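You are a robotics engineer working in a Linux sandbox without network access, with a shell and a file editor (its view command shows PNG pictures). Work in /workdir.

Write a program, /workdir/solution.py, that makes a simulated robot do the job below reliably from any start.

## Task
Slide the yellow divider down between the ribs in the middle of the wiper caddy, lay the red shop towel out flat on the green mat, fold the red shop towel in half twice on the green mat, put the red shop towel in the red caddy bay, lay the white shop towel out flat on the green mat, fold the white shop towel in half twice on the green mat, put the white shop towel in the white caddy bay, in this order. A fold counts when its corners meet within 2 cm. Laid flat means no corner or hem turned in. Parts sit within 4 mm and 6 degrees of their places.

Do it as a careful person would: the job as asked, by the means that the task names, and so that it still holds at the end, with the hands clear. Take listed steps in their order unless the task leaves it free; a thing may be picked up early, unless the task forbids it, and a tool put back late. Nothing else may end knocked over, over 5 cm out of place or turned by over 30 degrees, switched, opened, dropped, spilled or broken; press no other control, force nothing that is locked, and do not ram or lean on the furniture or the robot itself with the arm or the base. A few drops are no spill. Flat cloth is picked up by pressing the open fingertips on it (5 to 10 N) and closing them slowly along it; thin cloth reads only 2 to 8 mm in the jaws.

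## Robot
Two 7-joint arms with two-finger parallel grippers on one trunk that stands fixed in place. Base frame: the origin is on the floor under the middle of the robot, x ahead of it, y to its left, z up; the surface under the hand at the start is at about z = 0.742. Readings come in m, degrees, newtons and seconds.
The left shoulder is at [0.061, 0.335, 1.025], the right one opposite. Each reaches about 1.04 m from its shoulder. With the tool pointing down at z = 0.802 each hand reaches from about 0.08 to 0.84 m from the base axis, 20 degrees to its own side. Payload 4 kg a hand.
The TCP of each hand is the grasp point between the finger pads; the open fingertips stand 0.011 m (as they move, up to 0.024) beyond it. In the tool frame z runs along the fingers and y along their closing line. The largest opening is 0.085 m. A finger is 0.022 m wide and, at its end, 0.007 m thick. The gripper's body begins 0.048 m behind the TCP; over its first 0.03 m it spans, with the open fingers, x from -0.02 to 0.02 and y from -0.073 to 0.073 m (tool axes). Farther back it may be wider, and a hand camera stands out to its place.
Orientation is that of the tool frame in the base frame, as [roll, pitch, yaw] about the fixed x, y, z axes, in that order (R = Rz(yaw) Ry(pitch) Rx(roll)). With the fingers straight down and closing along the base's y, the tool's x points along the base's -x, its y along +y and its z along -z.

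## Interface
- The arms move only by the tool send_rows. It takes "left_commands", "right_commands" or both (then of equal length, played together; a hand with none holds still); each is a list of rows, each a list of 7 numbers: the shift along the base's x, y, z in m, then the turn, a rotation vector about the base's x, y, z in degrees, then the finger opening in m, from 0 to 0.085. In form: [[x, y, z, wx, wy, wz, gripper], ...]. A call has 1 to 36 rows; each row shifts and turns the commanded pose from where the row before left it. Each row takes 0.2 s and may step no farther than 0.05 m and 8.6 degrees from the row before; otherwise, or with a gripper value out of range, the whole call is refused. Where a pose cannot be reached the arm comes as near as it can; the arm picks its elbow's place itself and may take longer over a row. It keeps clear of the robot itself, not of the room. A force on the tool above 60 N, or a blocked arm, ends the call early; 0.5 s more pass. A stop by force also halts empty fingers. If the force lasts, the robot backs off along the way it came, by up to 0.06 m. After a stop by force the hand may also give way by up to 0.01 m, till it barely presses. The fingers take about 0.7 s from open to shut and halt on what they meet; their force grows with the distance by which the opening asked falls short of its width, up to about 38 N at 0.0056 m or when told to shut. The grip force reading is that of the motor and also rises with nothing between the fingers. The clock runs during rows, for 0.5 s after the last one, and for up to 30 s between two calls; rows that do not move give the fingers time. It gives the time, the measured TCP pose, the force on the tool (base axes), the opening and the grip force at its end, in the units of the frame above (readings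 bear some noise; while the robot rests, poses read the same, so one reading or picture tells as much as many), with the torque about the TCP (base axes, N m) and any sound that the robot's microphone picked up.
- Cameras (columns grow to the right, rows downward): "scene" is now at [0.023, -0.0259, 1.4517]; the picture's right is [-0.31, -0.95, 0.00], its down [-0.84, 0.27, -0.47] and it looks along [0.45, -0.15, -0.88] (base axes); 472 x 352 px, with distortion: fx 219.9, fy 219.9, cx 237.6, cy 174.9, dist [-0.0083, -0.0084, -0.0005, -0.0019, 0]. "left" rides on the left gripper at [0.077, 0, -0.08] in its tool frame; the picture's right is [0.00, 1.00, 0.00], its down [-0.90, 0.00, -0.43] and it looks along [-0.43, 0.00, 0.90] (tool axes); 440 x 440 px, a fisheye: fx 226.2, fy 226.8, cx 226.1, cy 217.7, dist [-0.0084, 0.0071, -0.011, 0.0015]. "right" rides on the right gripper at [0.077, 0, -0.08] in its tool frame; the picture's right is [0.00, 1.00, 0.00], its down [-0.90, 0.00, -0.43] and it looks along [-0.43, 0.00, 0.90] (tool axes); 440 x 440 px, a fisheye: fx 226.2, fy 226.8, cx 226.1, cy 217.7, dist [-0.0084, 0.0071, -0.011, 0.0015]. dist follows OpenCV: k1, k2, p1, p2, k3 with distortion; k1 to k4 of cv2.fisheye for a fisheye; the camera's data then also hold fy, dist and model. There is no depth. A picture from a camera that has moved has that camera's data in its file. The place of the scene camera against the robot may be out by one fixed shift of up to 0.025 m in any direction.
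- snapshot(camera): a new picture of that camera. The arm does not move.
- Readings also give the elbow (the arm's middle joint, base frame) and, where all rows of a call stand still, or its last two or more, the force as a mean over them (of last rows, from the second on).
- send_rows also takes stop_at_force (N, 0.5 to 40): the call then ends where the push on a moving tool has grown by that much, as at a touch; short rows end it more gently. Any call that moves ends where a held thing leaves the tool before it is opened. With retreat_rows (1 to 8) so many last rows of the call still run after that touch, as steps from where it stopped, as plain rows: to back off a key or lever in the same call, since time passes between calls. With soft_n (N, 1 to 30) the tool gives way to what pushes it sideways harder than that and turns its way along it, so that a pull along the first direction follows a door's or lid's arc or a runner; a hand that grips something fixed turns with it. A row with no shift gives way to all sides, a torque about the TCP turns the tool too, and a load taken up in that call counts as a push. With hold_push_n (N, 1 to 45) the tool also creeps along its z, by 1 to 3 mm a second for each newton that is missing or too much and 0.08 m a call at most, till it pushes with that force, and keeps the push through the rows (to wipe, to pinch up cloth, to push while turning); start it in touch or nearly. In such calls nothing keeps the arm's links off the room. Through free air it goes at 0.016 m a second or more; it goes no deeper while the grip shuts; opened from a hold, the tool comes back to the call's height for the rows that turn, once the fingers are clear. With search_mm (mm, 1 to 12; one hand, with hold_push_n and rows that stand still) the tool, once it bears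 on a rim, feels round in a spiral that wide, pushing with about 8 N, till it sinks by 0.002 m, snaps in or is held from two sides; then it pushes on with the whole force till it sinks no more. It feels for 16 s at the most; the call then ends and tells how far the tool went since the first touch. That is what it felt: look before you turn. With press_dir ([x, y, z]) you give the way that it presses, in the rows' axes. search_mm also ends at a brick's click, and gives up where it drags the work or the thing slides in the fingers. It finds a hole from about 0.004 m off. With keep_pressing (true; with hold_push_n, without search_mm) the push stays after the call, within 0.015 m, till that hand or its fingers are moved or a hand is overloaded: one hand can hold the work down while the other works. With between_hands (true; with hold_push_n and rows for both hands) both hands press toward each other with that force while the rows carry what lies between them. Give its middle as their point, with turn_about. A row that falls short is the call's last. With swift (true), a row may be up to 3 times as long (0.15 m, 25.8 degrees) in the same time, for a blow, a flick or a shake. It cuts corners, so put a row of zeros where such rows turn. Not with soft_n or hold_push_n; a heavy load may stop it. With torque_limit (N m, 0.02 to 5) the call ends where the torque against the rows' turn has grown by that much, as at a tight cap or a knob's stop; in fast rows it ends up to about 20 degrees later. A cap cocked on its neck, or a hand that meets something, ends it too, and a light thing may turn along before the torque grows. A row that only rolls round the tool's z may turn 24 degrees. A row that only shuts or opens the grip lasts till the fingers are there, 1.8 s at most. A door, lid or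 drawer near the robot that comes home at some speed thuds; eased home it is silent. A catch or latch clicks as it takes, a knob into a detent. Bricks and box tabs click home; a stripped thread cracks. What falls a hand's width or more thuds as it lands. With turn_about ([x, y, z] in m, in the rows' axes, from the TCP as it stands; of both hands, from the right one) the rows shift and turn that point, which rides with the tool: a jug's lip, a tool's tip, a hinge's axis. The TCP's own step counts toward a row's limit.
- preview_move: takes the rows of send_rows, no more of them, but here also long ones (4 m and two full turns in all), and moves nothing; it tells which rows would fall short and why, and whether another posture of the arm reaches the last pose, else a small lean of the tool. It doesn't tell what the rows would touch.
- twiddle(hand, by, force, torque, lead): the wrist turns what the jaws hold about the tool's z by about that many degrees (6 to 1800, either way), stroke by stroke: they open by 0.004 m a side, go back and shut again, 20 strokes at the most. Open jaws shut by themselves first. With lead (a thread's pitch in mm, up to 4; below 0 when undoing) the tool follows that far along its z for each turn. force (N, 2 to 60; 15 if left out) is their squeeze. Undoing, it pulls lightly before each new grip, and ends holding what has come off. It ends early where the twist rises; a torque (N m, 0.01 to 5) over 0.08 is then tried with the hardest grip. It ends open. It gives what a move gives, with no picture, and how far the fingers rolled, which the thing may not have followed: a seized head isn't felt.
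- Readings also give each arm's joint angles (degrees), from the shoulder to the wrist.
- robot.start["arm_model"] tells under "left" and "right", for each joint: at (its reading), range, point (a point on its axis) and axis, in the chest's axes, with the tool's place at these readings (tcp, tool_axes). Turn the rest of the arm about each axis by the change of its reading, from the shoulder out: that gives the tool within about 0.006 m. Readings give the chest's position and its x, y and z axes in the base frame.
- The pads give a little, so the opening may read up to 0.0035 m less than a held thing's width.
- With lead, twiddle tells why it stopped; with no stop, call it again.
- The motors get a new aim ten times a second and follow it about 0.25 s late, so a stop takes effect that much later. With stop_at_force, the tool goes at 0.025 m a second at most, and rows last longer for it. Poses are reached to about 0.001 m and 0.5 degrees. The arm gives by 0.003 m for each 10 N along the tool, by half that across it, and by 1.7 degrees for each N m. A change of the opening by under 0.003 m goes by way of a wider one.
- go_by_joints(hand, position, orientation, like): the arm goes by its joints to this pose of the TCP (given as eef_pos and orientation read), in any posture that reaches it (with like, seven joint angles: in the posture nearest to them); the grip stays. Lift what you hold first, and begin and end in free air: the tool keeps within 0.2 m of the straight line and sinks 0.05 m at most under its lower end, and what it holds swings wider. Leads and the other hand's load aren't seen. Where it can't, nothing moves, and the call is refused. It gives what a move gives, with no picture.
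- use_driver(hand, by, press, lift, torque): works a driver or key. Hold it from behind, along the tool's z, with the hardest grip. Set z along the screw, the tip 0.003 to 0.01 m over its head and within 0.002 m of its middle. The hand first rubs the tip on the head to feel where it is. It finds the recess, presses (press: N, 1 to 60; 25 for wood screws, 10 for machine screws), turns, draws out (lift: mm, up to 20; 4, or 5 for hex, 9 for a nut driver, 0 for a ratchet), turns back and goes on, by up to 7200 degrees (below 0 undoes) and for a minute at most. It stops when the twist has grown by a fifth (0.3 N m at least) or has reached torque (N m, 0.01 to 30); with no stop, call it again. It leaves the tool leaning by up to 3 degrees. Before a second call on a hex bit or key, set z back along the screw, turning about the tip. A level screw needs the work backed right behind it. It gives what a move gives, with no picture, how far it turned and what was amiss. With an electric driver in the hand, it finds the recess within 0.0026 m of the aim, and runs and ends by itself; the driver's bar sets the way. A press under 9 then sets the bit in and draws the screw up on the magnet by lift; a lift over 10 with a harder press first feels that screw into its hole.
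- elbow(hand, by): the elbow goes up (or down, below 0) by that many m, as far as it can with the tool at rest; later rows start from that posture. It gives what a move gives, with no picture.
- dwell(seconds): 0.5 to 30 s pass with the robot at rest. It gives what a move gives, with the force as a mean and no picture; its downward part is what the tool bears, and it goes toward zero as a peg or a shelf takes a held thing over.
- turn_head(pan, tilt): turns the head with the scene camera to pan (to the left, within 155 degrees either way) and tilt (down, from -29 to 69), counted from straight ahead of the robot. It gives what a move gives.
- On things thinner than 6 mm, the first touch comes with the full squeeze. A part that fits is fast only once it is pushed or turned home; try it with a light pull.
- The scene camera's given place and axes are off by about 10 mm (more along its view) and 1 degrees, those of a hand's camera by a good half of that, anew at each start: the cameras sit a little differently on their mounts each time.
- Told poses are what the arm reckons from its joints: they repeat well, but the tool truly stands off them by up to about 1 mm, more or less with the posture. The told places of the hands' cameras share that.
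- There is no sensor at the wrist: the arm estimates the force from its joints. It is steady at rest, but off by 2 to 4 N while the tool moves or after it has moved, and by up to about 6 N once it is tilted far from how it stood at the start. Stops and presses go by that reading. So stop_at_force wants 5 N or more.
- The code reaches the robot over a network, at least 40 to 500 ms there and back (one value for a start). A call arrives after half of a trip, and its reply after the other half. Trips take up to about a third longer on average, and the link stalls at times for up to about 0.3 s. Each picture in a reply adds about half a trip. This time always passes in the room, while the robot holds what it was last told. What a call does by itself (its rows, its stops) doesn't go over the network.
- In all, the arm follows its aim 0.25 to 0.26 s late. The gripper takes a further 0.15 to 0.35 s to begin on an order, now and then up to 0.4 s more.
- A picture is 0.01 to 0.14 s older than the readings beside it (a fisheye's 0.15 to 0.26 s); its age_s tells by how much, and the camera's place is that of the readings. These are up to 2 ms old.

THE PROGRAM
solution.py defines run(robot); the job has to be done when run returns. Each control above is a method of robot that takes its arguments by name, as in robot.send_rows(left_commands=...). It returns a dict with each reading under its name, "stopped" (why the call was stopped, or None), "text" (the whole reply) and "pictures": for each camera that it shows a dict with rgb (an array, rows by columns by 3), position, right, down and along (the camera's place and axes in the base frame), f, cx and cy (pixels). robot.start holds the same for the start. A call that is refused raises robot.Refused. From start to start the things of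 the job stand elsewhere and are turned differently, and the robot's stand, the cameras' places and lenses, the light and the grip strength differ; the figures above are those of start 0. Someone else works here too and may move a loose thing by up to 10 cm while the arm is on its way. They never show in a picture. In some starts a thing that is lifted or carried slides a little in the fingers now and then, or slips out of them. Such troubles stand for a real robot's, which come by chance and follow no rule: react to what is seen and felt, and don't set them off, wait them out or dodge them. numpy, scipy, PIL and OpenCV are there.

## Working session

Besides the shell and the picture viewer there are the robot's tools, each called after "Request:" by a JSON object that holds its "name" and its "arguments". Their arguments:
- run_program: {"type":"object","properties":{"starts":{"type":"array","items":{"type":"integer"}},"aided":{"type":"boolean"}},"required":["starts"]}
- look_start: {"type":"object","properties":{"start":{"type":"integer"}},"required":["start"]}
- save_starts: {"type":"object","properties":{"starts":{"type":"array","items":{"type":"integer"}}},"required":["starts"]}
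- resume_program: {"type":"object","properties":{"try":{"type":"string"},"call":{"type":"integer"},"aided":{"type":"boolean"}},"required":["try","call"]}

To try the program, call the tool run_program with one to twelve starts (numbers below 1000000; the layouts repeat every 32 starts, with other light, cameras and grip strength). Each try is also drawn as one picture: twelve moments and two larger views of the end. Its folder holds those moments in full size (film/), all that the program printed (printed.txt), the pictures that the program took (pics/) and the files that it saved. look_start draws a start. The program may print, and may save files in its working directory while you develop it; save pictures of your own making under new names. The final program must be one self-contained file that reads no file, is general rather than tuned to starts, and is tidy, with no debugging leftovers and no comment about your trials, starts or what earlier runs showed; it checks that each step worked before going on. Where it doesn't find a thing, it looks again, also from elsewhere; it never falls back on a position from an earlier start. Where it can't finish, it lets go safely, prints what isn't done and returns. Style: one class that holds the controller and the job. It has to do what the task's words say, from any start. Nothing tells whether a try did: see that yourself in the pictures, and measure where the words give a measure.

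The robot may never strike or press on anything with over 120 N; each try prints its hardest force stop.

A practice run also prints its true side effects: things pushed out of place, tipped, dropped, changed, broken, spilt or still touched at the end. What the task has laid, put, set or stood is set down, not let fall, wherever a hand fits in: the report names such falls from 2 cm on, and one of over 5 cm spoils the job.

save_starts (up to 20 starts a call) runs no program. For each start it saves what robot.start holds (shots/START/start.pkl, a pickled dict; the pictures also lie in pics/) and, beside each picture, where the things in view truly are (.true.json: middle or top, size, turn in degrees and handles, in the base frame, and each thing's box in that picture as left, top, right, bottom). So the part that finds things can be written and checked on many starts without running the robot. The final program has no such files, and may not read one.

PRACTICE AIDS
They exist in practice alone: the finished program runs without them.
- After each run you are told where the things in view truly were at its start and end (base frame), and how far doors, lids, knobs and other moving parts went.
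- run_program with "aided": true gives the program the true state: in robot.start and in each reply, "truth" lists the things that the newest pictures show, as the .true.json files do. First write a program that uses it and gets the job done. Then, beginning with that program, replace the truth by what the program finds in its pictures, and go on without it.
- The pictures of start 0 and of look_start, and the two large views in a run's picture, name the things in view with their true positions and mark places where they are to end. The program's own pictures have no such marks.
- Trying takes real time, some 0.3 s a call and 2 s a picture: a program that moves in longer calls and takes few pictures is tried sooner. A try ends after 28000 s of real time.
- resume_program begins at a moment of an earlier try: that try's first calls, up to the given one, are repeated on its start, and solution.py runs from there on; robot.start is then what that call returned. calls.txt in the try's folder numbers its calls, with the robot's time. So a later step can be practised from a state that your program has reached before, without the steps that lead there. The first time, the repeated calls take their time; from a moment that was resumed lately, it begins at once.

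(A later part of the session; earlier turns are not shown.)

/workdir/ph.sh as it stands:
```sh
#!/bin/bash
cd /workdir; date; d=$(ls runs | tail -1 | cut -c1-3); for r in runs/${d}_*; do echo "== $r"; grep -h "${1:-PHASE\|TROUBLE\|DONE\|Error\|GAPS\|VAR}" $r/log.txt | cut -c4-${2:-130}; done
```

Request:
{"name": "run_program", "arguments": {"starts": [0,1,7,15,17,10,2,3,9,14,5,13], "aided": true}}

```text
start 0: the program ran to its end; ended at 244 s after 92 calls; force stops 0; side effects: shop wiper is still touched; picture: runs/093_start0/film.png
truly, at the start (base frame, m): yellow divider middle [0.709, -0.208, 0.774], turned -84.0 degrees; red shop towel middle [0.43, 0.181, 0.754], its own corners [[0.352, 0.239, 0.746], [0.381, 0.156, 0.766], [0.532, 0.128, 0.741], [0.481, 0.27, 0.741]], 28% lying open; green mat top [0.483, -0.14, 0.742], turned -90.0 degrees; red caddy bay top [0.62, -0.475, 0.744], turned -90.0 degrees; white shop towel middle [0.657, 0.178, 0.751], its own corners [[0.567, 0.087, 0.741], [0.718, 0.078, 0.741], [0.767, 0.245, 0.741], [0.629, 0.257, 0.759]], 33% lying open; white caddy bay top [0.42, -0.475, 0.744], turned -90.0 degrees; wiper caddy middle [0.52, -0.475, 0.762], turned -90.0 degrees; divider rest middle [0.709, -0.208, 0.751], turned -84.0 degrees
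truly, at the end (base frame, m): yellow divider middle [0.709, -0.208, 0.774], turned -84.0 degrees; red shop towel middle [0.524, -0.118, 0.747], its own corners [[0.459, 0.033, 0.744], [0.465, -0.262, 0.747], [0.464, -0.259, 0.746], [0.464, 0.03, 0.743]], 43% lying open; green mat top [0.483, -0.14, 0.742], turned -90.0 degrees; red caddy bay top [0.62, -0.475, 0.744], turned -90.0 degrees; white shop towel middle [0.657, 0.176, 0.751], its own corners [[0.588, 0.061, 0.742], [0.718, 0.078, 0.741], [0.767, 0.245, 0.741], [0.629, 0.256, 0.76]], 35% lying open; white caddy bay top [0.42, -0.475, 0.744], turned -90.0 degrees; divider rest middle [0.709, -0.208, 0.751], turned -84.0 degrees; wiper caddy middle [0.52, -0.475, 0.762], turned -90.0 degrees

start 1: the program ran to its end; ended at 217 s after 92 calls; force stops 0; side effects: shop wiper is still touched; picture: runs/093_start1/film.png
truly, at the start (base frame, m): yellow divider middle [0.764, -0.128, 0.774], turned -91.0 degrees; red shop towel middle [0.404, 0.232, 0.754], its own corners [[0.333, 0.3, 0.747], [0.352, 0.215, 0.766], [0.497, 0.167, 0.741], [0.465, 0.313, 0.741]], 27% lying open; green mat top [0.483, -0.09, 0.742], turned -90.0 degrees; red caddy bay top [0.62, -0.425, 0.744], turned -90.0 degrees; white shop towel middle [0.653, 0.291, 0.751], its own corners [[0.562, 0.201, 0.741], [0.713, 0.191, 0.741], [0.751, 0.347, 0.741], [0.627, 0.369, 0.76]], 33% lying open; white caddy bay top [0.42, -0.425, 0.744], turned -90.0 degrees; wiper caddy middle [0.52, -0.425, 0.762], turned -90.0 degrees; divider rest middle [0.764, -0.128, 0.751], turned -91.0 degrees
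truly, at the end (base frame, m): yellow divider middle [0.764, -0.128, 0.774], turned -91.0 degrees; red shop towel middle [0.524, -0.066, 0.746], its own corners [[0.457, 0.076, 0.745], [0.468, -0.213, 0.744], [0.466, -0.211, 0.743], [0.457, 0.081, 0.743]], 46% lying open; green mat top [0.483, -0.09, 0.742], turned -90.0 degrees; red caddy bay top [0.62, -0.425, 0.744], turned -90.0 degrees; white shop towel middle [0.653, 0.291, 0.751], its own corners [[0.562, 0.201, 0.741], [0.713, 0.191, 0.741], [0.751, 0.347, 0.741], [0.627, 0.369, 0.76]], 33% lying open; white caddy bay top [0.42, -0.425, 0.744], turned -90.0 degrees; divider rest middle [0.764, -0.128, 0.751], turned -91.0 degrees; wiper caddy middle [0.52, -0.425, 0.762], turned -90.0 degrees

start 7: the program ran to its end; ended at 278 s after 95 calls; force stops 0; side effects: shop wiper is still touched; picture: runs/093_start7/film.png
truly, at the start (base frame, m): yellow divider middle [0.864, -0.214, 0.774], turned -97.0 degrees; red shop towel middle [0.503, 0.275, 0.754], its own corners [[0.449, 0.359, 0.749], [0.448, 0.271, 0.767], [0.577, 0.189, 0.741], [0.581, 0.339, 0.741]], 27% lying open; green mat top [0.583, -0.09, 0.742], turned -90.0 degrees; red caddy bay top [0.72, -0.425, 0.744], turned -90.0 degrees; white shop towel middle [0.78, 0.276, 0.751], its own corners [[0.687, 0.188, 0.741], [0.837, 0.175, 0.741], [0.879, 0.331, 0.741], [0.754, 0.355, 0.759]], 33% lying open; white caddy bay top [0.52, -0.425, 0.744], turned -90.0 degrees; wiper caddy middle [0.62, -0.425, 0.762], turned -90.0 degrees
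truly, at the end (base frame, m): yellow divider middle [0.864, -0.214, 0.774], turned -97.0 degrees; red shop towel middle [0.529, -0.07, 0.748], its own corners [[0.462, 0.068, 0.744], [0.478, -0.206, 0.744], [0.481, -0.21, 0.743], [0.459, 0.068, 0.743]], 40% lying open; green mat top [0.583, -0.09, 0.742], turned -90.0 degrees; red caddy bay top [0.72, -0.425, 0.744], turned -90.0 degrees; white shop towel middle [0.78, 0.276, 0.751], its own corners [[0.687, 0.188, 0.741], [0.837, 0.175, 0.741], [0.879, 0.331, 0.741], [0.754, 0.355, 0.759]], 33% lying open; white caddy bay top [0.52, -0.425, 0.744], turned -90.0 degrees; divider rest middle [0.864, -0.214, 0.751], turned -97.0 degrees; wiper caddy middle [0.62, -0.425, 0.762], turned -90.0 degrees

start 15: the program ran to its end; ended at 203 s after 89 calls; force stops 0; side effects: none; picture: runs/093_start15/film.png
truly, at the start (base frame, m): yellow divider middle [0.788, -0.224, 0.774], turned -115.0 degrees; red shop towel middle [0.486, 0.179, 0.754], its own corners [[0.413, 0.244, 0.747], [0.435, 0.159, 0.767], [0.582, 0.117, 0.741], [0.544, 0.263, 0.741]], 27% lying open; green mat top [0.533, -0.14, 0.742], turned -90.0 degrees; red caddy bay top [0.67, -0.475, 0.744], turned -90.0 degrees; white shop towel middle [0.759, 0.221, 0.751], its own corners [[0.714, 0.101, 0.742], [0.855, 0.154, 0.741], [0.826, 0.315, 0.741], [0.701, 0.283, 0.76]], 34% lying open; white caddy bay top [0.47, -0.475, 0.744], turned -90.0 degrees; wiper caddy middle [0.57, -0.475, 0.762], turned -90.0 degrees; divider rest middle [0.788, -0.224, 0.751], turned -115.0 degrees
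truly, at the end (base frame, m): yellow divider middle [0.788, -0.224, 0.774], turned -115.0 degrees; red shop towel middle [0.565, -0.065, 0.751], its own corners [[0.453, -0.016, 0.743], [0.467, -0.014, 0.743], [0.574, 0.006, 0.743], [0.638, 0.038, 0.743]], 33% lying open; green mat top [0.533, -0.14, 0.742], turned -90.0 degrees; red caddy bay top [0.67, -0.475, 0.744], turned -90.0 degrees; white shop towel middle [0.759, 0.221, 0.751], its own corners [[0.714, 0.101, 0.742], [0.855, 0.154, 0.741], [0.826, 0.315, 0.741], [0.701, 0.283, 0.76]], 34% lying open; white caddy bay top [0.47, -0.475, 0.744], turned -90.0 degrees; divider rest middle [0.788, -0.224, 0.751], turned -115.0 degrees; wiper caddy middle [0.57, -0.475, 0.762], turned -90.0 degrees

start 17: the program ran to its end; ended at 284 s after 108 calls; force stops 0; side effects: shop wiper is still touched; picture: runs/093_start17/film.png
truly, at the start (base frame, m): yellow divider middle [0.729, -0.026, 0.774], turned -102.0 degrees; red shop towel middle [0.368, 0.276, 0.754], its own corners [[0.304, 0.35, 0.747], [0.314, 0.262, 0.767], [0.454, 0.201, 0.741], [0.437, 0.351, 0.741]], 27% lying open; green mat top [0.483, -0.04, 0.742], turned -90.0 degrees; red caddy bay top [0.62, -0.375, 0.744], turned -90.0 degrees; white shop towel middle [0.674, 0.358, 0.751], its own corners [[0.612, 0.247, 0.741], [0.759, 0.279, 0.741], [0.752, 0.44, 0.741], [0.625, 0.428, 0.76]], 33% lying open; white caddy bay top [0.42, -0.375, 0.744], turned -90.0 degrees; wiper caddy middle [0.52, -0.375, 0.762], turned -90.0 degrees; divider rest middle [0.729, -0.026, 0.751], turned -102.0 degrees
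truly, at the end (base frame, m): yellow divider middle [0.729, -0.026, 0.774], turned -102.0 degrees; red shop towel middle [0.524, -0.037, 0.745], its own corners [[0.464, 0.115, 0.744], [0.471, -0.184, 0.745], [0.465, -0.183, 0.743], [0.466, 0.114, 0.743]], 46% lying open; red caddy bay top [0.62, -0.375, 0.744], turned -90.0 degrees; white shop towel middle [0.674, 0.358, 0.751], its own corners [[0.612, 0.247, 0.741], [0.759, 0.279, 0.741], [0.752, 0.44, 0.741], [0.625, 0.428, 0.76]], 33% lying open; white caddy bay top [0.42, -0.375, 0.744], turned -90.0 degrees; divider rest middle [0.729, -0.026, 0.751], turned -102.0 degrees; wiper caddy middle [0.52, -0.375, 0.762], turned -90.0 degrees

start 10: the program ran to its end; ended at 218 s after 94 calls; force stops 0; side effects: shop wiper is still touched; picture: runs/093_start10/film.png
truly, at the start (base frame, m): yellow divider middle [0.802, -0.153, 0.774], turned -82.0 degrees; red shop towel middle [0.48, 0.298, 0.754], its own corners [[0.418, 0.375, 0.747], [0.426, 0.287, 0.767], [0.563, 0.22, 0.741], [0.55, 0.37, 0.741]], 27% lying open; green mat top [0.533, -0.09, 0.742], turned -90.0 degrees; red caddy bay top [0.67, -0.425, 0.744], turned -90.0 degrees; white shop towel middle [0.709, 0.248, 0.751], its own corners [[0.618, 0.159, 0.741], [0.768, 0.147, 0.741], [0.807, 0.304, 0.741], [0.682, 0.332, 0.762]], 33% lying open; white caddy bay top [0.47, -0.425, 0.744], turned -90.0 degrees; wiper caddy middle [0.57, -0.425, 0.762], turned -90.0 degrees; divider rest middle [0.802, -0.153, 0.751], turned -82.0 degrees
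truly, at the end (base frame, m): yellow divider middle [0.802, -0.153, 0.774], turned -82.0 degrees; red shop towel middle [0.527, -0.064, 0.745], its own corners [[0.46, 0.087, 0.744], [0.469, -0.211, 0.744], [0.47, -0.209, 0.743], [0.462, 0.086, 0.743]], 47% lying open; green mat top [0.533, -0.09, 0.742], turned -90.0 degrees; red caddy bay top [0.67, -0.425, 0.744], turned -90.0 degrees; white shop towel middle [0.709, 0.246, 0.751], its own corners [[0.644, 0.13, 0.742], [0.768, 0.147, 0.741], [0.807, 0.304, 0.741], [0.681, 0.331, 0.762]], 35% lying open; white caddy bay top [0.47, -0.425, 0.744], turned -90.0 degrees; divider rest middle [0.802, -0.153, 0.751], turned -82.0 degrees; wiper caddy middle [0.57, -0.425, 0.762], turned -90.0 degrees

start 2: the program ran to its end; ended at 220 s after 87 calls; force stops 0; side effects: none; picture: runs/093_start2/film.png
truly, at the start (base frame, m): yellow divider middle [0.848, -0.038, 0.774], turned -89.0 degrees; red shop towel middle [0.525, 0.362, 0.754], its own corners [[0.45, 0.425, 0.747], [0.475, 0.34, 0.766], [0.622, 0.301, 0.741], [0.58, 0.447, 0.741]], 27% lying open; green mat top [0.583, -0.04, 0.742], turned -90.0 degrees; red caddy bay top [0.72, -0.375, 0.744], turned -90.0 degrees; white shop towel middle [0.758, 0.326, 0.751], its own corners [[0.697, 0.214, 0.742], [0.844, 0.247, 0.741], [0.828, 0.402, 0.74], [0.708, 0.394, 0.759]], 33% lying open; white caddy bay top [0.52, -0.375, 0.744], turned -90.0 degrees; wiper caddy middle [0.62, -0.375, 0.762], turned -90.0 degrees
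truly, at the end (base frame, m): yellow divider middle [0.848, -0.038, 0.774], turned -89.0 degrees; red shop towel middle [0.526, 0.361, 0.754], its own corners [[0.45, 0.425, 0.747], [0.475, 0.34, 0.767], [0.622, 0.293, 0.741], [0.58, 0.447, 0.741]], 28% lying open; green mat top [0.583, -0.04, 0.742], turned -90.0 degrees; red caddy bay top [0.72, -0.375, 0.744], turned -90.0 degrees; white shop towel middle [0.551, -0.019, 0.744], its own corners [[0.404, -0.183, 0.743], [0.695, -0.165, 0.744], [0.689, 0.136, 0.743], [0.407, 0.105, 0.743]], 94% lying open; white caddy bay top [0.52, -0.375, 0.744], turned -90.0 degrees; wiper caddy middle [0.62, -0.375, 0.762], turned -90.0 degrees; divider rest middle [0.848, -0.038, 0.751], turned -89.0 degrees

start 3: the program ran to its end; ended at 209 s after 72 calls; force stops 0; side effects: none; picture: runs/093_start3/film.png
truly, at the start (base frame, m): yellow divider middle [0.84, -0.081, 0.774], turned -69.0 degrees; red shop towel middle [0.538, 0.328, 0.754], its own corners [[0.468, 0.396, 0.746], [0.486, 0.31, 0.767], [0.632, 0.263, 0.741], [0.599, 0.41, 0.741]], 27% lying open; green mat top [0.583, -0.04, 0.742], turned -90.0 degrees; red caddy bay top [0.72, -0.375, 0.744], turned -90.0 degrees; white shop towel middle [0.779, 0.315, 0.751], its own corners [[0.72, 0.202, 0.741], [0.866, 0.238, 0.741], [0.857, 0.402, 0.741], [0.728, 0.383, 0.76]], 33% lying open; white caddy bay top [0.52, -0.375, 0.744], turned -90.0 degrees; wiper caddy middle [0.62, -0.375, 0.762], turned -90.0 degrees
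truly, at the end (base frame, m): yellow divider middle [0.84, -0.081, 0.774], turned -69.0 degrees; red shop towel middle [0.538, 0.328, 0.753], its own corners [[0.468, 0.396, 0.746], [0.486, 0.31, 0.767], [0.624, 0.246, 0.741], [0.599, 0.41, 0.741]], 27% lying open; green mat top [0.583, -0.04, 0.742], turned -90.0 degrees; red caddy bay top [0.72, -0.375, 0.744], turned -90.0 degrees; white shop towel middle [0.564, -0.026, 0.745], its own corners [[0.405, -0.175, 0.743], [0.703, -0.18, 0.744], [0.717, 0.114, 0.743], [0.421, 0.124, 0.745]], 96% lying open; white caddy bay top [0.52, -0.375, 0.744], turned -90.0 degrees; divider rest middle [0.84, -0.081, 0.751], turned -69.0 degrees; wiper caddy middle [0.62, -0.375, 0.762], turned -90.0 degrees

start 9: the program ran to its end; ended at 248 s after 95 calls; force stops 0; side effects: shop wiper is still touched; picture: runs/093_start9/film.png
truly, at the start (base frame, m): yellow divider middle [0.777, -0.09, 0.774], turned -87.0 degrees; red shop towel middle [0.486, 0.334, 0.754], its own corners [[0.401, 0.383, 0.747], [0.44, 0.304, 0.767], [0.593, 0.293, 0.741], [0.527, 0.427, 0.741]], 27% lying open; green mat top [0.533, -0.04, 0.742], turned -90.0 degrees; red caddy bay top [0.67, -0.375, 0.744], turned -90.0 degrees; white shop towel middle [0.725, 0.263, 0.751], its own corners [[0.642, 0.167, 0.741], [0.793, 0.169, 0.741], [0.83, 0.339, 0.741], [0.692, 0.339, 0.76]], 33% lying open; white caddy bay top [0.47, -0.375, 0.744], turned -90.0 degrees; wiper caddy middle [0.57, -0.375, 0.762], turned -90.0 degrees
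truly, at the end (base frame, m): yellow divider middle [0.777, -0.09, 0.774], turned -87.0 degrees; red shop towel middle [0.486, 0.334, 0.754], its own corners [[0.402, 0.383, 0.747], [0.44, 0.304, 0.767], [0.594, 0.289, 0.741], [0.527, 0.427, 0.741]], 28% lying open; green mat top [0.533, -0.04, 0.742], turned -90.0 degrees; red caddy bay top [0.67, -0.375, 0.744], turned -90.0 degrees; white shop towel middle [0.523, -0.041, 0.748], its own corners [[0.454, -0.181, 0.744], [0.453, -0.179, 0.743], [0.461, 0.094, 0.745], [0.463, 0.098, 0.745]], 42% lying open; white caddy bay top [0.47, -0.375, 0.744], turned -90.0 degrees; divider rest middle [0.777, -0.09, 0.751], turned -87.0 degrees; wiper caddy middle [0.57, -0.375, 0.762], turned -90.0 degrees

start 14: the program ran to its end; ended at 220 s after 92 calls; force stops 0; side effects: shop wiper is still touched; picture: runs/093_start14/film.png
truly, at the start (base frame, m): yellow divider middle [0.775, 0.025, 0.774], turned -104.0 degrees; red shop towel middle [0.444, 0.368, 0.754], its own corners [[0.36, 0.42, 0.747], [0.397, 0.34, 0.767], [0.549, 0.323, 0.741], [0.487, 0.46, 0.741]], 27% lying open; green mat top [0.533, 0.01, 0.742], turned -90.0 degrees; red caddy bay top [0.67, -0.325, 0.744], turned -90.0 degrees; white shop towel middle [0.734, 0.416, 0.751], its own corners [[0.71, 0.291, 0.741], [0.84, 0.365, 0.741], [0.785, 0.519, 0.741], [0.665, 0.467, 0.76]], 34% lying open; white caddy bay top [0.47, -0.325, 0.744], turned -90.0 degrees; wiper caddy middle [0.57, -0.325, 0.762], turned -90.0 degrees
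truly, at the end (base frame, m): yellow divider middle [0.775, 0.025, 0.774], turned -104.0 degrees; red shop towel middle [0.444, 0.368, 0.754], its own corners [[0.361, 0.42, 0.747], [0.397, 0.34, 0.767], [0.546, 0.309, 0.741], [0.487, 0.46, 0.741]], 28% lying open; green mat top [0.533, 0.01, 0.742], turned -90.0 degrees; red caddy bay top [0.67, -0.325, 0.744], turned -90.0 degrees; white shop towel middle [0.528, -0.016, 0.746], its own corners [[0.463, -0.169, 0.744], [0.464, -0.165, 0.743], [0.476, 0.133, 0.743], [0.475, 0.13, 0.744]], 45% lying open; white caddy bay top [0.47, -0.325, 0.744], turned -90.0 degrees; wiper caddy middle [0.57, -0.325, 0.762], turned -90.0 degrees

start 5: the program ran to its end; ended at 215 s after 93 calls; force stops 0; side effects: shop wiper is still touched; picture: runs/093_start5/film.png
truly, at the start (base frame, m): yellow divider middle [0.79, -0.019, 0.774], turned -86.0 degrees; red shop towel middle [0.454, 0.328, 0.754], its own corners [[0.39, 0.403, 0.747], [0.4, 0.315, 0.767], [0.539, 0.252, 0.741], [0.523, 0.401, 0.741]], 27% lying open; green mat top [0.533, -0.04, 0.742], turned -90.0 degrees; red caddy bay top [0.67, -0.375, 0.744], turned -90.0 degrees; white shop towel middle [0.745, 0.324, 0.751], its own corners [[0.643, 0.249, 0.741], [0.788, 0.216, 0.741], [0.852, 0.365, 0.741], [0.729, 0.408, 0.76]], 33% lying open; white caddy bay top [0.47, -0.375, 0.744], turned -90.0 degrees; wiper caddy middle [0.57, -0.375, 0.762], turned -90.0 degrees; divider rest middle [0.79, -0.019, 0.751], turned -86.0 degrees
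truly, at the end (base frame, m): yellow divider middle [0.79, -0.019, 0.774], turned -86.0 degrees; red shop towel middle [0.454, 0.328, 0.754], its own corners [[0.39, 0.403, 0.747], [0.4, 0.315, 0.767], [0.539, 0.252, 0.741], [0.523, 0.401, 0.741]], 27% lying open; green mat top [0.533, -0.04, 0.742], turned -90.0 degrees; red caddy bay top [0.67, -0.375, 0.744], turned -90.0 degrees; white shop towel middle [0.521, -0.043, 0.745], its own corners [[0.458, -0.197, 0.743], [0.46, -0.196, 0.743], [0.461, 0.099, 0.743], [0.462, 0.102, 0.743]], 48% lying open; white caddy bay top [0.47, -0.375, 0.744], turned -90.0 degrees; divider rest middle [0.79, -0.019, 0.751], turned -86.0 degrees; wiper caddy middle [0.57, -0.375, 0.762], turned -90.0 degrees

start 13: the program ran to its end; ended at 212 s after 92 calls; force stops 0; side effects: shop wiper is still touched; picture: runs/093_start13/film.png
truly, at the start (base frame, m): yellow divider middle [0.758, -0.046, 0.774], turned -86.0 degrees; red shop towel middle [0.487, 0.326, 0.754], its own corners [[0.403, 0.378, 0.746], [0.44, 0.297, 0.767], [0.594, 0.284, 0.741], [0.53, 0.418, 0.741]], 28% lying open; green mat top [0.533, -0.04, 0.742], turned -90.0 degrees; red caddy bay top [0.67, -0.375, 0.744], turned -90.0 degrees; white shop towel middle [0.719, 0.283, 0.751], its own corners [[0.658, 0.171, 0.742], [0.804, 0.204, 0.741], [0.796, 0.366, 0.741], [0.67, 0.352, 0.759]], 33% lying open; white caddy bay top [0.47, -0.375, 0.744], turned -90.0 degrees; wiper caddy middle [0.57, -0.375, 0.762], turned -90.0 degrees; divider rest middle [0.758, -0.046, 0.751], turned -86.0 degrees
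truly, at the end (base frame, m): yellow divider middle [0.758, -0.046, 0.774], turned -86.0 degrees; red shop towel middle [0.487, 0.325, 0.753], its own corners [[0.403, 0.378, 0.746], [0.44, 0.297, 0.767], [0.589, 0.266, 0.741], [0.53, 0.418, 0.741]], 28% lying open; green mat top [0.533, -0.04, 0.742], turned -90.0 degrees; red caddy bay top [0.67, -0.375, 0.744], turned -90.0 degrees; white shop towel middle [0.53, -0.04, 0.746], its own corners [[0.454, -0.186, 0.743], [0.455, -0.183, 0.743], [0.492, 0.112, 0.746], [0.496, 0.111, 0.75]], 45% lying open; white caddy bay top [0.47, -0.375, 0.744], turned -90.0 degrees; divider rest middle [0.758, -0.046, 0.751], turned -86.0 degrees; wiper caddy middle [0.57, -0.375, 0.762], turned -90.0 degrees
```

```bash
cd /workdir && ./ph.sh 'PHASE F\|PHASE pinched\|PHASE taken\|PHASE relaid\|PHASE stowed\|TROUBLE\|Error\|VAR' 150 | sed 's/PHASE //'
```

```text
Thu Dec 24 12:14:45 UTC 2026
== runs/093_start0
VAR {'SET': {'SECOND_FOLD': {'leans': (27.0, 6.0), 'hang': (27.0, 6.0), 'turns': (-180.0, -360.0), 'taut': 0.002, 'drag': 0.05}}, 'HEM_INSET': 0.00
F1 max 7 x [ -2  -0   5  -2] y [-152 -149 150 150] z [  8   6   1   1] at [441 -111] top 0.755 0.51 gap 85.1 85.1
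pinched max 295 x [  2   1   1  -4] y [-148 -144 144 148] z [  5   4   1   2] at [463 -114] top 0.775 0.43 gap 0.0 1.8
TROUBLE in fold_again a pinch caught nothing
 raise RuntimeError("a pinch caught nothing")
timeError: a pinch caught nothing
== runs/093_start1
VAR {'SET': {'SECOND_FOLD': {'leans': (27.0, 6.0), 'hang': (27.0, -8.0), 'turns': (-180.0, -360.0), 'taut': 0.002, 'drag': 0.05}}, 'HEM_INSET': 0.0
F1 max 5 x [ -2  -0   2   0] y [-150 -148 151 146] z [  2   1   1   3] at [440 -64] top 0.755 0.52 gap 85.1 85.1
pinched max 294 x [  6   4  -5  -5] y [-146 -144 148 143] z [  2   1   1   3] at [462 -67] top 0.76 0.46 gap 0.0 1.7
TROUBLE in fold_again a pinch caught nothing
 raise RuntimeError("a pinch caught nothing")
timeError: a pinch caught nothing
== runs/093_start10
VAR {'SET': {'SECOND_FOLD': {'leans': (27.0, 6.0), 'hang': (27.0, -8.0), 'turns': (-180.0, -360.0), 'taut': 0.002, 'drag': 0.05}}, 'HEM_INSET': 0.0
F1 max 6 x [ -6  -3   8   2] y [-150 -148 150 150] z [  2   1   1   2] at [446 -58] top 0.759 0.51 gap 85.2 85.2
pinched max 298 x [  4   5  -3  -5] y [-149 -147 148 149] z [  2   1   1   2] at [465 -62] top 0.767 0.47 gap 0.0 1.7
TROUBLE in fold_again a pinch caught nothing
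 raise RuntimeError("a pinch caught nothing")
timeError: a pinch caught nothing
== runs/093_start13
VAR {'SET': {'SECOND_FOLD': {'leans': (27.0, 6.0), 'hang': (27.0, -8.0), 'turns': (-180.0, -360.0), 'taut': 0.002, 'drag': 0.05}}, 'HEM_INSET': 0.0
F1 max 7 x [ -2   0   0   0] y [-150 -148 148 150] z [  1   1   2   8] at [440 -48] top 0.752 0.52 gap 85.3 85.3
pinched max 300 x [-20 -19  18  22] y [-150 -146 148 148] z [  1   1   4   8] at [474 -36] top 0.767 0.45 gap 0.0 1.9
TROUBLE in fold_again a pinch caught nothing
 raise RuntimeError("a pinch caught nothing")
timeError: a pinch caught nothing
== runs/093_start14
VAR {'SET': {'SECOND_FOLD': {'leans': (27.0, 6.0), 'hang': (27.0, -8.0), 'turns': (-180.0, -360.0), 'taut': 0.002, 'drag': 0.05}}, 'HEM_INSET': 0.0
F1 max 5 x [ -1   1   1  -1] y [-152 -148 150 149] z [  2   1   1   1] at [439 -21] top 0.754 0.53 gap 85.3 84.8
pinched max 302 x [ -6  -6   6   6] y [-151 -147 151 148] z [  2   1   1   2] at [470 -18] top 0.76 0.45 gap 0.0 2.0
TROUBLE in fold_again a pinch caught nothing
 raise RuntimeError("a pinch caught nothing")
timeError: a pinch caught nothing
== runs/093_start15
VAR {'SET': {'SECOND_FOLD': {'leans': (27.0, 6.0), 'hang': (27.0, -8.0), 'turns': (-180.0, -360.0), 'taut': 0.002, 'drag': 0.05}}, 'HEM_INSET': 0.0
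F1 max 10 x [ -6  -3   9   0] y [-148 -148 150 145] z [  6   3   1   2] at [445 -111] top 0.754 0.51 gap 85.3 85.3
pinched max 274 x [-11 -12  19   4] y [-133 -131 139 125] z [  6   2   1   1] at [451 -102] top 0.77 0.45 gap 1.5 1.5
F2 max 193 x [-66  41 105 -80] y [-18   2  34 -20] z [  1   1   1   1] at [533   4] top 0.778 0.33 gap 85.3 84.8
== runs/093_start17
VAR {'SET': {'SECOND_FOLD': {'leans': (27.0, 6.0), 'hang': (27.0, 6.0), 'turns': (-180.0, -360.0), 'taut': 0.002, 'drag': 0.05}}, 'HEM_INSET': 0.00
F1 max 7 x [ -0   0   4  -4] y [-151 -150 150 150] z [  2   1   1   1] at [438 -33] top 0.755 0.52 gap 85.1 85.1
pinched max 299 x [  4  -2  -0  -2] y [-150 -148 148 150] z [  3   1   1   2] at [466 -34] top 0.759 0.46 gap 0.0 2.1
TROUBLE in fold_again a pinch caught nothing
 raise RuntimeError("a pinch caught nothing")
timeError: a pinch caught nothing
== runs/093_start2
VAR {'SET': {'SECOND_FOLD': {'leans': (27.0, 6.0), 'hang': (27.0, 6.0), 'turns': (-180.0, -360.0), 'taut': 0.002, 'drag': 0.05}}, 'HEM_INSET': 0.00
 if s.robot.t > LIMIT and name in ('hang_and_lay', 'drag', 'shake_out', 'insert_divider'): raise TimeoutError
eoutError
== runs/093_start3
VAR {'SET': {'SECOND_FOLD': {'leans': (27.0, 6.0), 'hang': (27.0, -8.0), 'turns': (-180.0, -360.0), 'taut': 0.002, 'drag': 0.05}}, 'HEM_INSET': 0.0
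 if s.robot.t > LIMIT and name in ('hang_and_lay', 'drag', 'shake_out', 'insert_divider'): raise TimeoutError
eoutError
== runs/093_start5
VAR {'SET': {'SECOND_FOLD': {'leans': (27.0, 6.0), 'hang': (27.0, 6.0), 'turns': (-180.0, -360.0), 'taut': 0.002, 'drag': 0.05}}, 'HEM_INSET': 0.00
F1 max 3 x [ -2   1   0   0] y [-150 -149 148 151] z [  1   1   1   1] at [439 -50] top 0.753 0.52 gap 85.3 85.3
pinched max 299 x [ -2  -0   1   2] y [-149 -148 147 150] z [  1   1   1   1] at [460 -48] top 0.763 0.48 gap 0.0 2.7
TROUBLE in fold_again a pinch caught nothing
 raise RuntimeError("a pinch caught nothing")
timeError: a pinch caught nothing
== runs/093_start7
VAR {'SET': {'SECOND_FOLD': {'leans': (27.0, 6.0), 'hang': (27.0, 6.0), 'turns': (-180.0, -360.0), 'taut': 0.002, 'drag': 0.05}}, 'HEM_INSET': 0.01
F1 max 8 x [ -6   1   4   0] y [-149 -152 148 152] z [  2   3   1   2] at [446 -60] top 0.758 0.52 gap 84.7 85.1
pinched max 279 x [  8  11 -11  -9] y [-136 -140 138 138] z [  2   1   1   2] at [470 -70] top 0.769 0.4 gap 0.0 1.9
TROUBLE in fold_again a pinch caught nothing
 raise RuntimeError("a pinch caught nothing")
timeError: a pinch caught nothing
== runs/093_start9
VAR {'SET': {'SECOND_FOLD': {'leans': (27.0, 6.0), 'hang': (27.0, 6.0), 'turns': (-180.0, -360.0), 'taut': 0.002, 'drag': 0.05}}, 'HEM_INSET': 0.01
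F1 max 5 x [  0   0  -1   0] y [-148 -149 146 151] z [  3   1   3   4] at [440 -49] top 0.753 0.52 gap 85.2 84.8
pinched max 279 x [ -4  -5   3   5] y [-139 -137 136 140] z [  2   1   3   3] at [458 -42] top 0.773 0.42 gap 0.0 1.9
TROUBLE in fold_again a pinch caught nothing
 raise RuntimeError("a pinch caught nothing")
timeError: a pinch caught nothing
```

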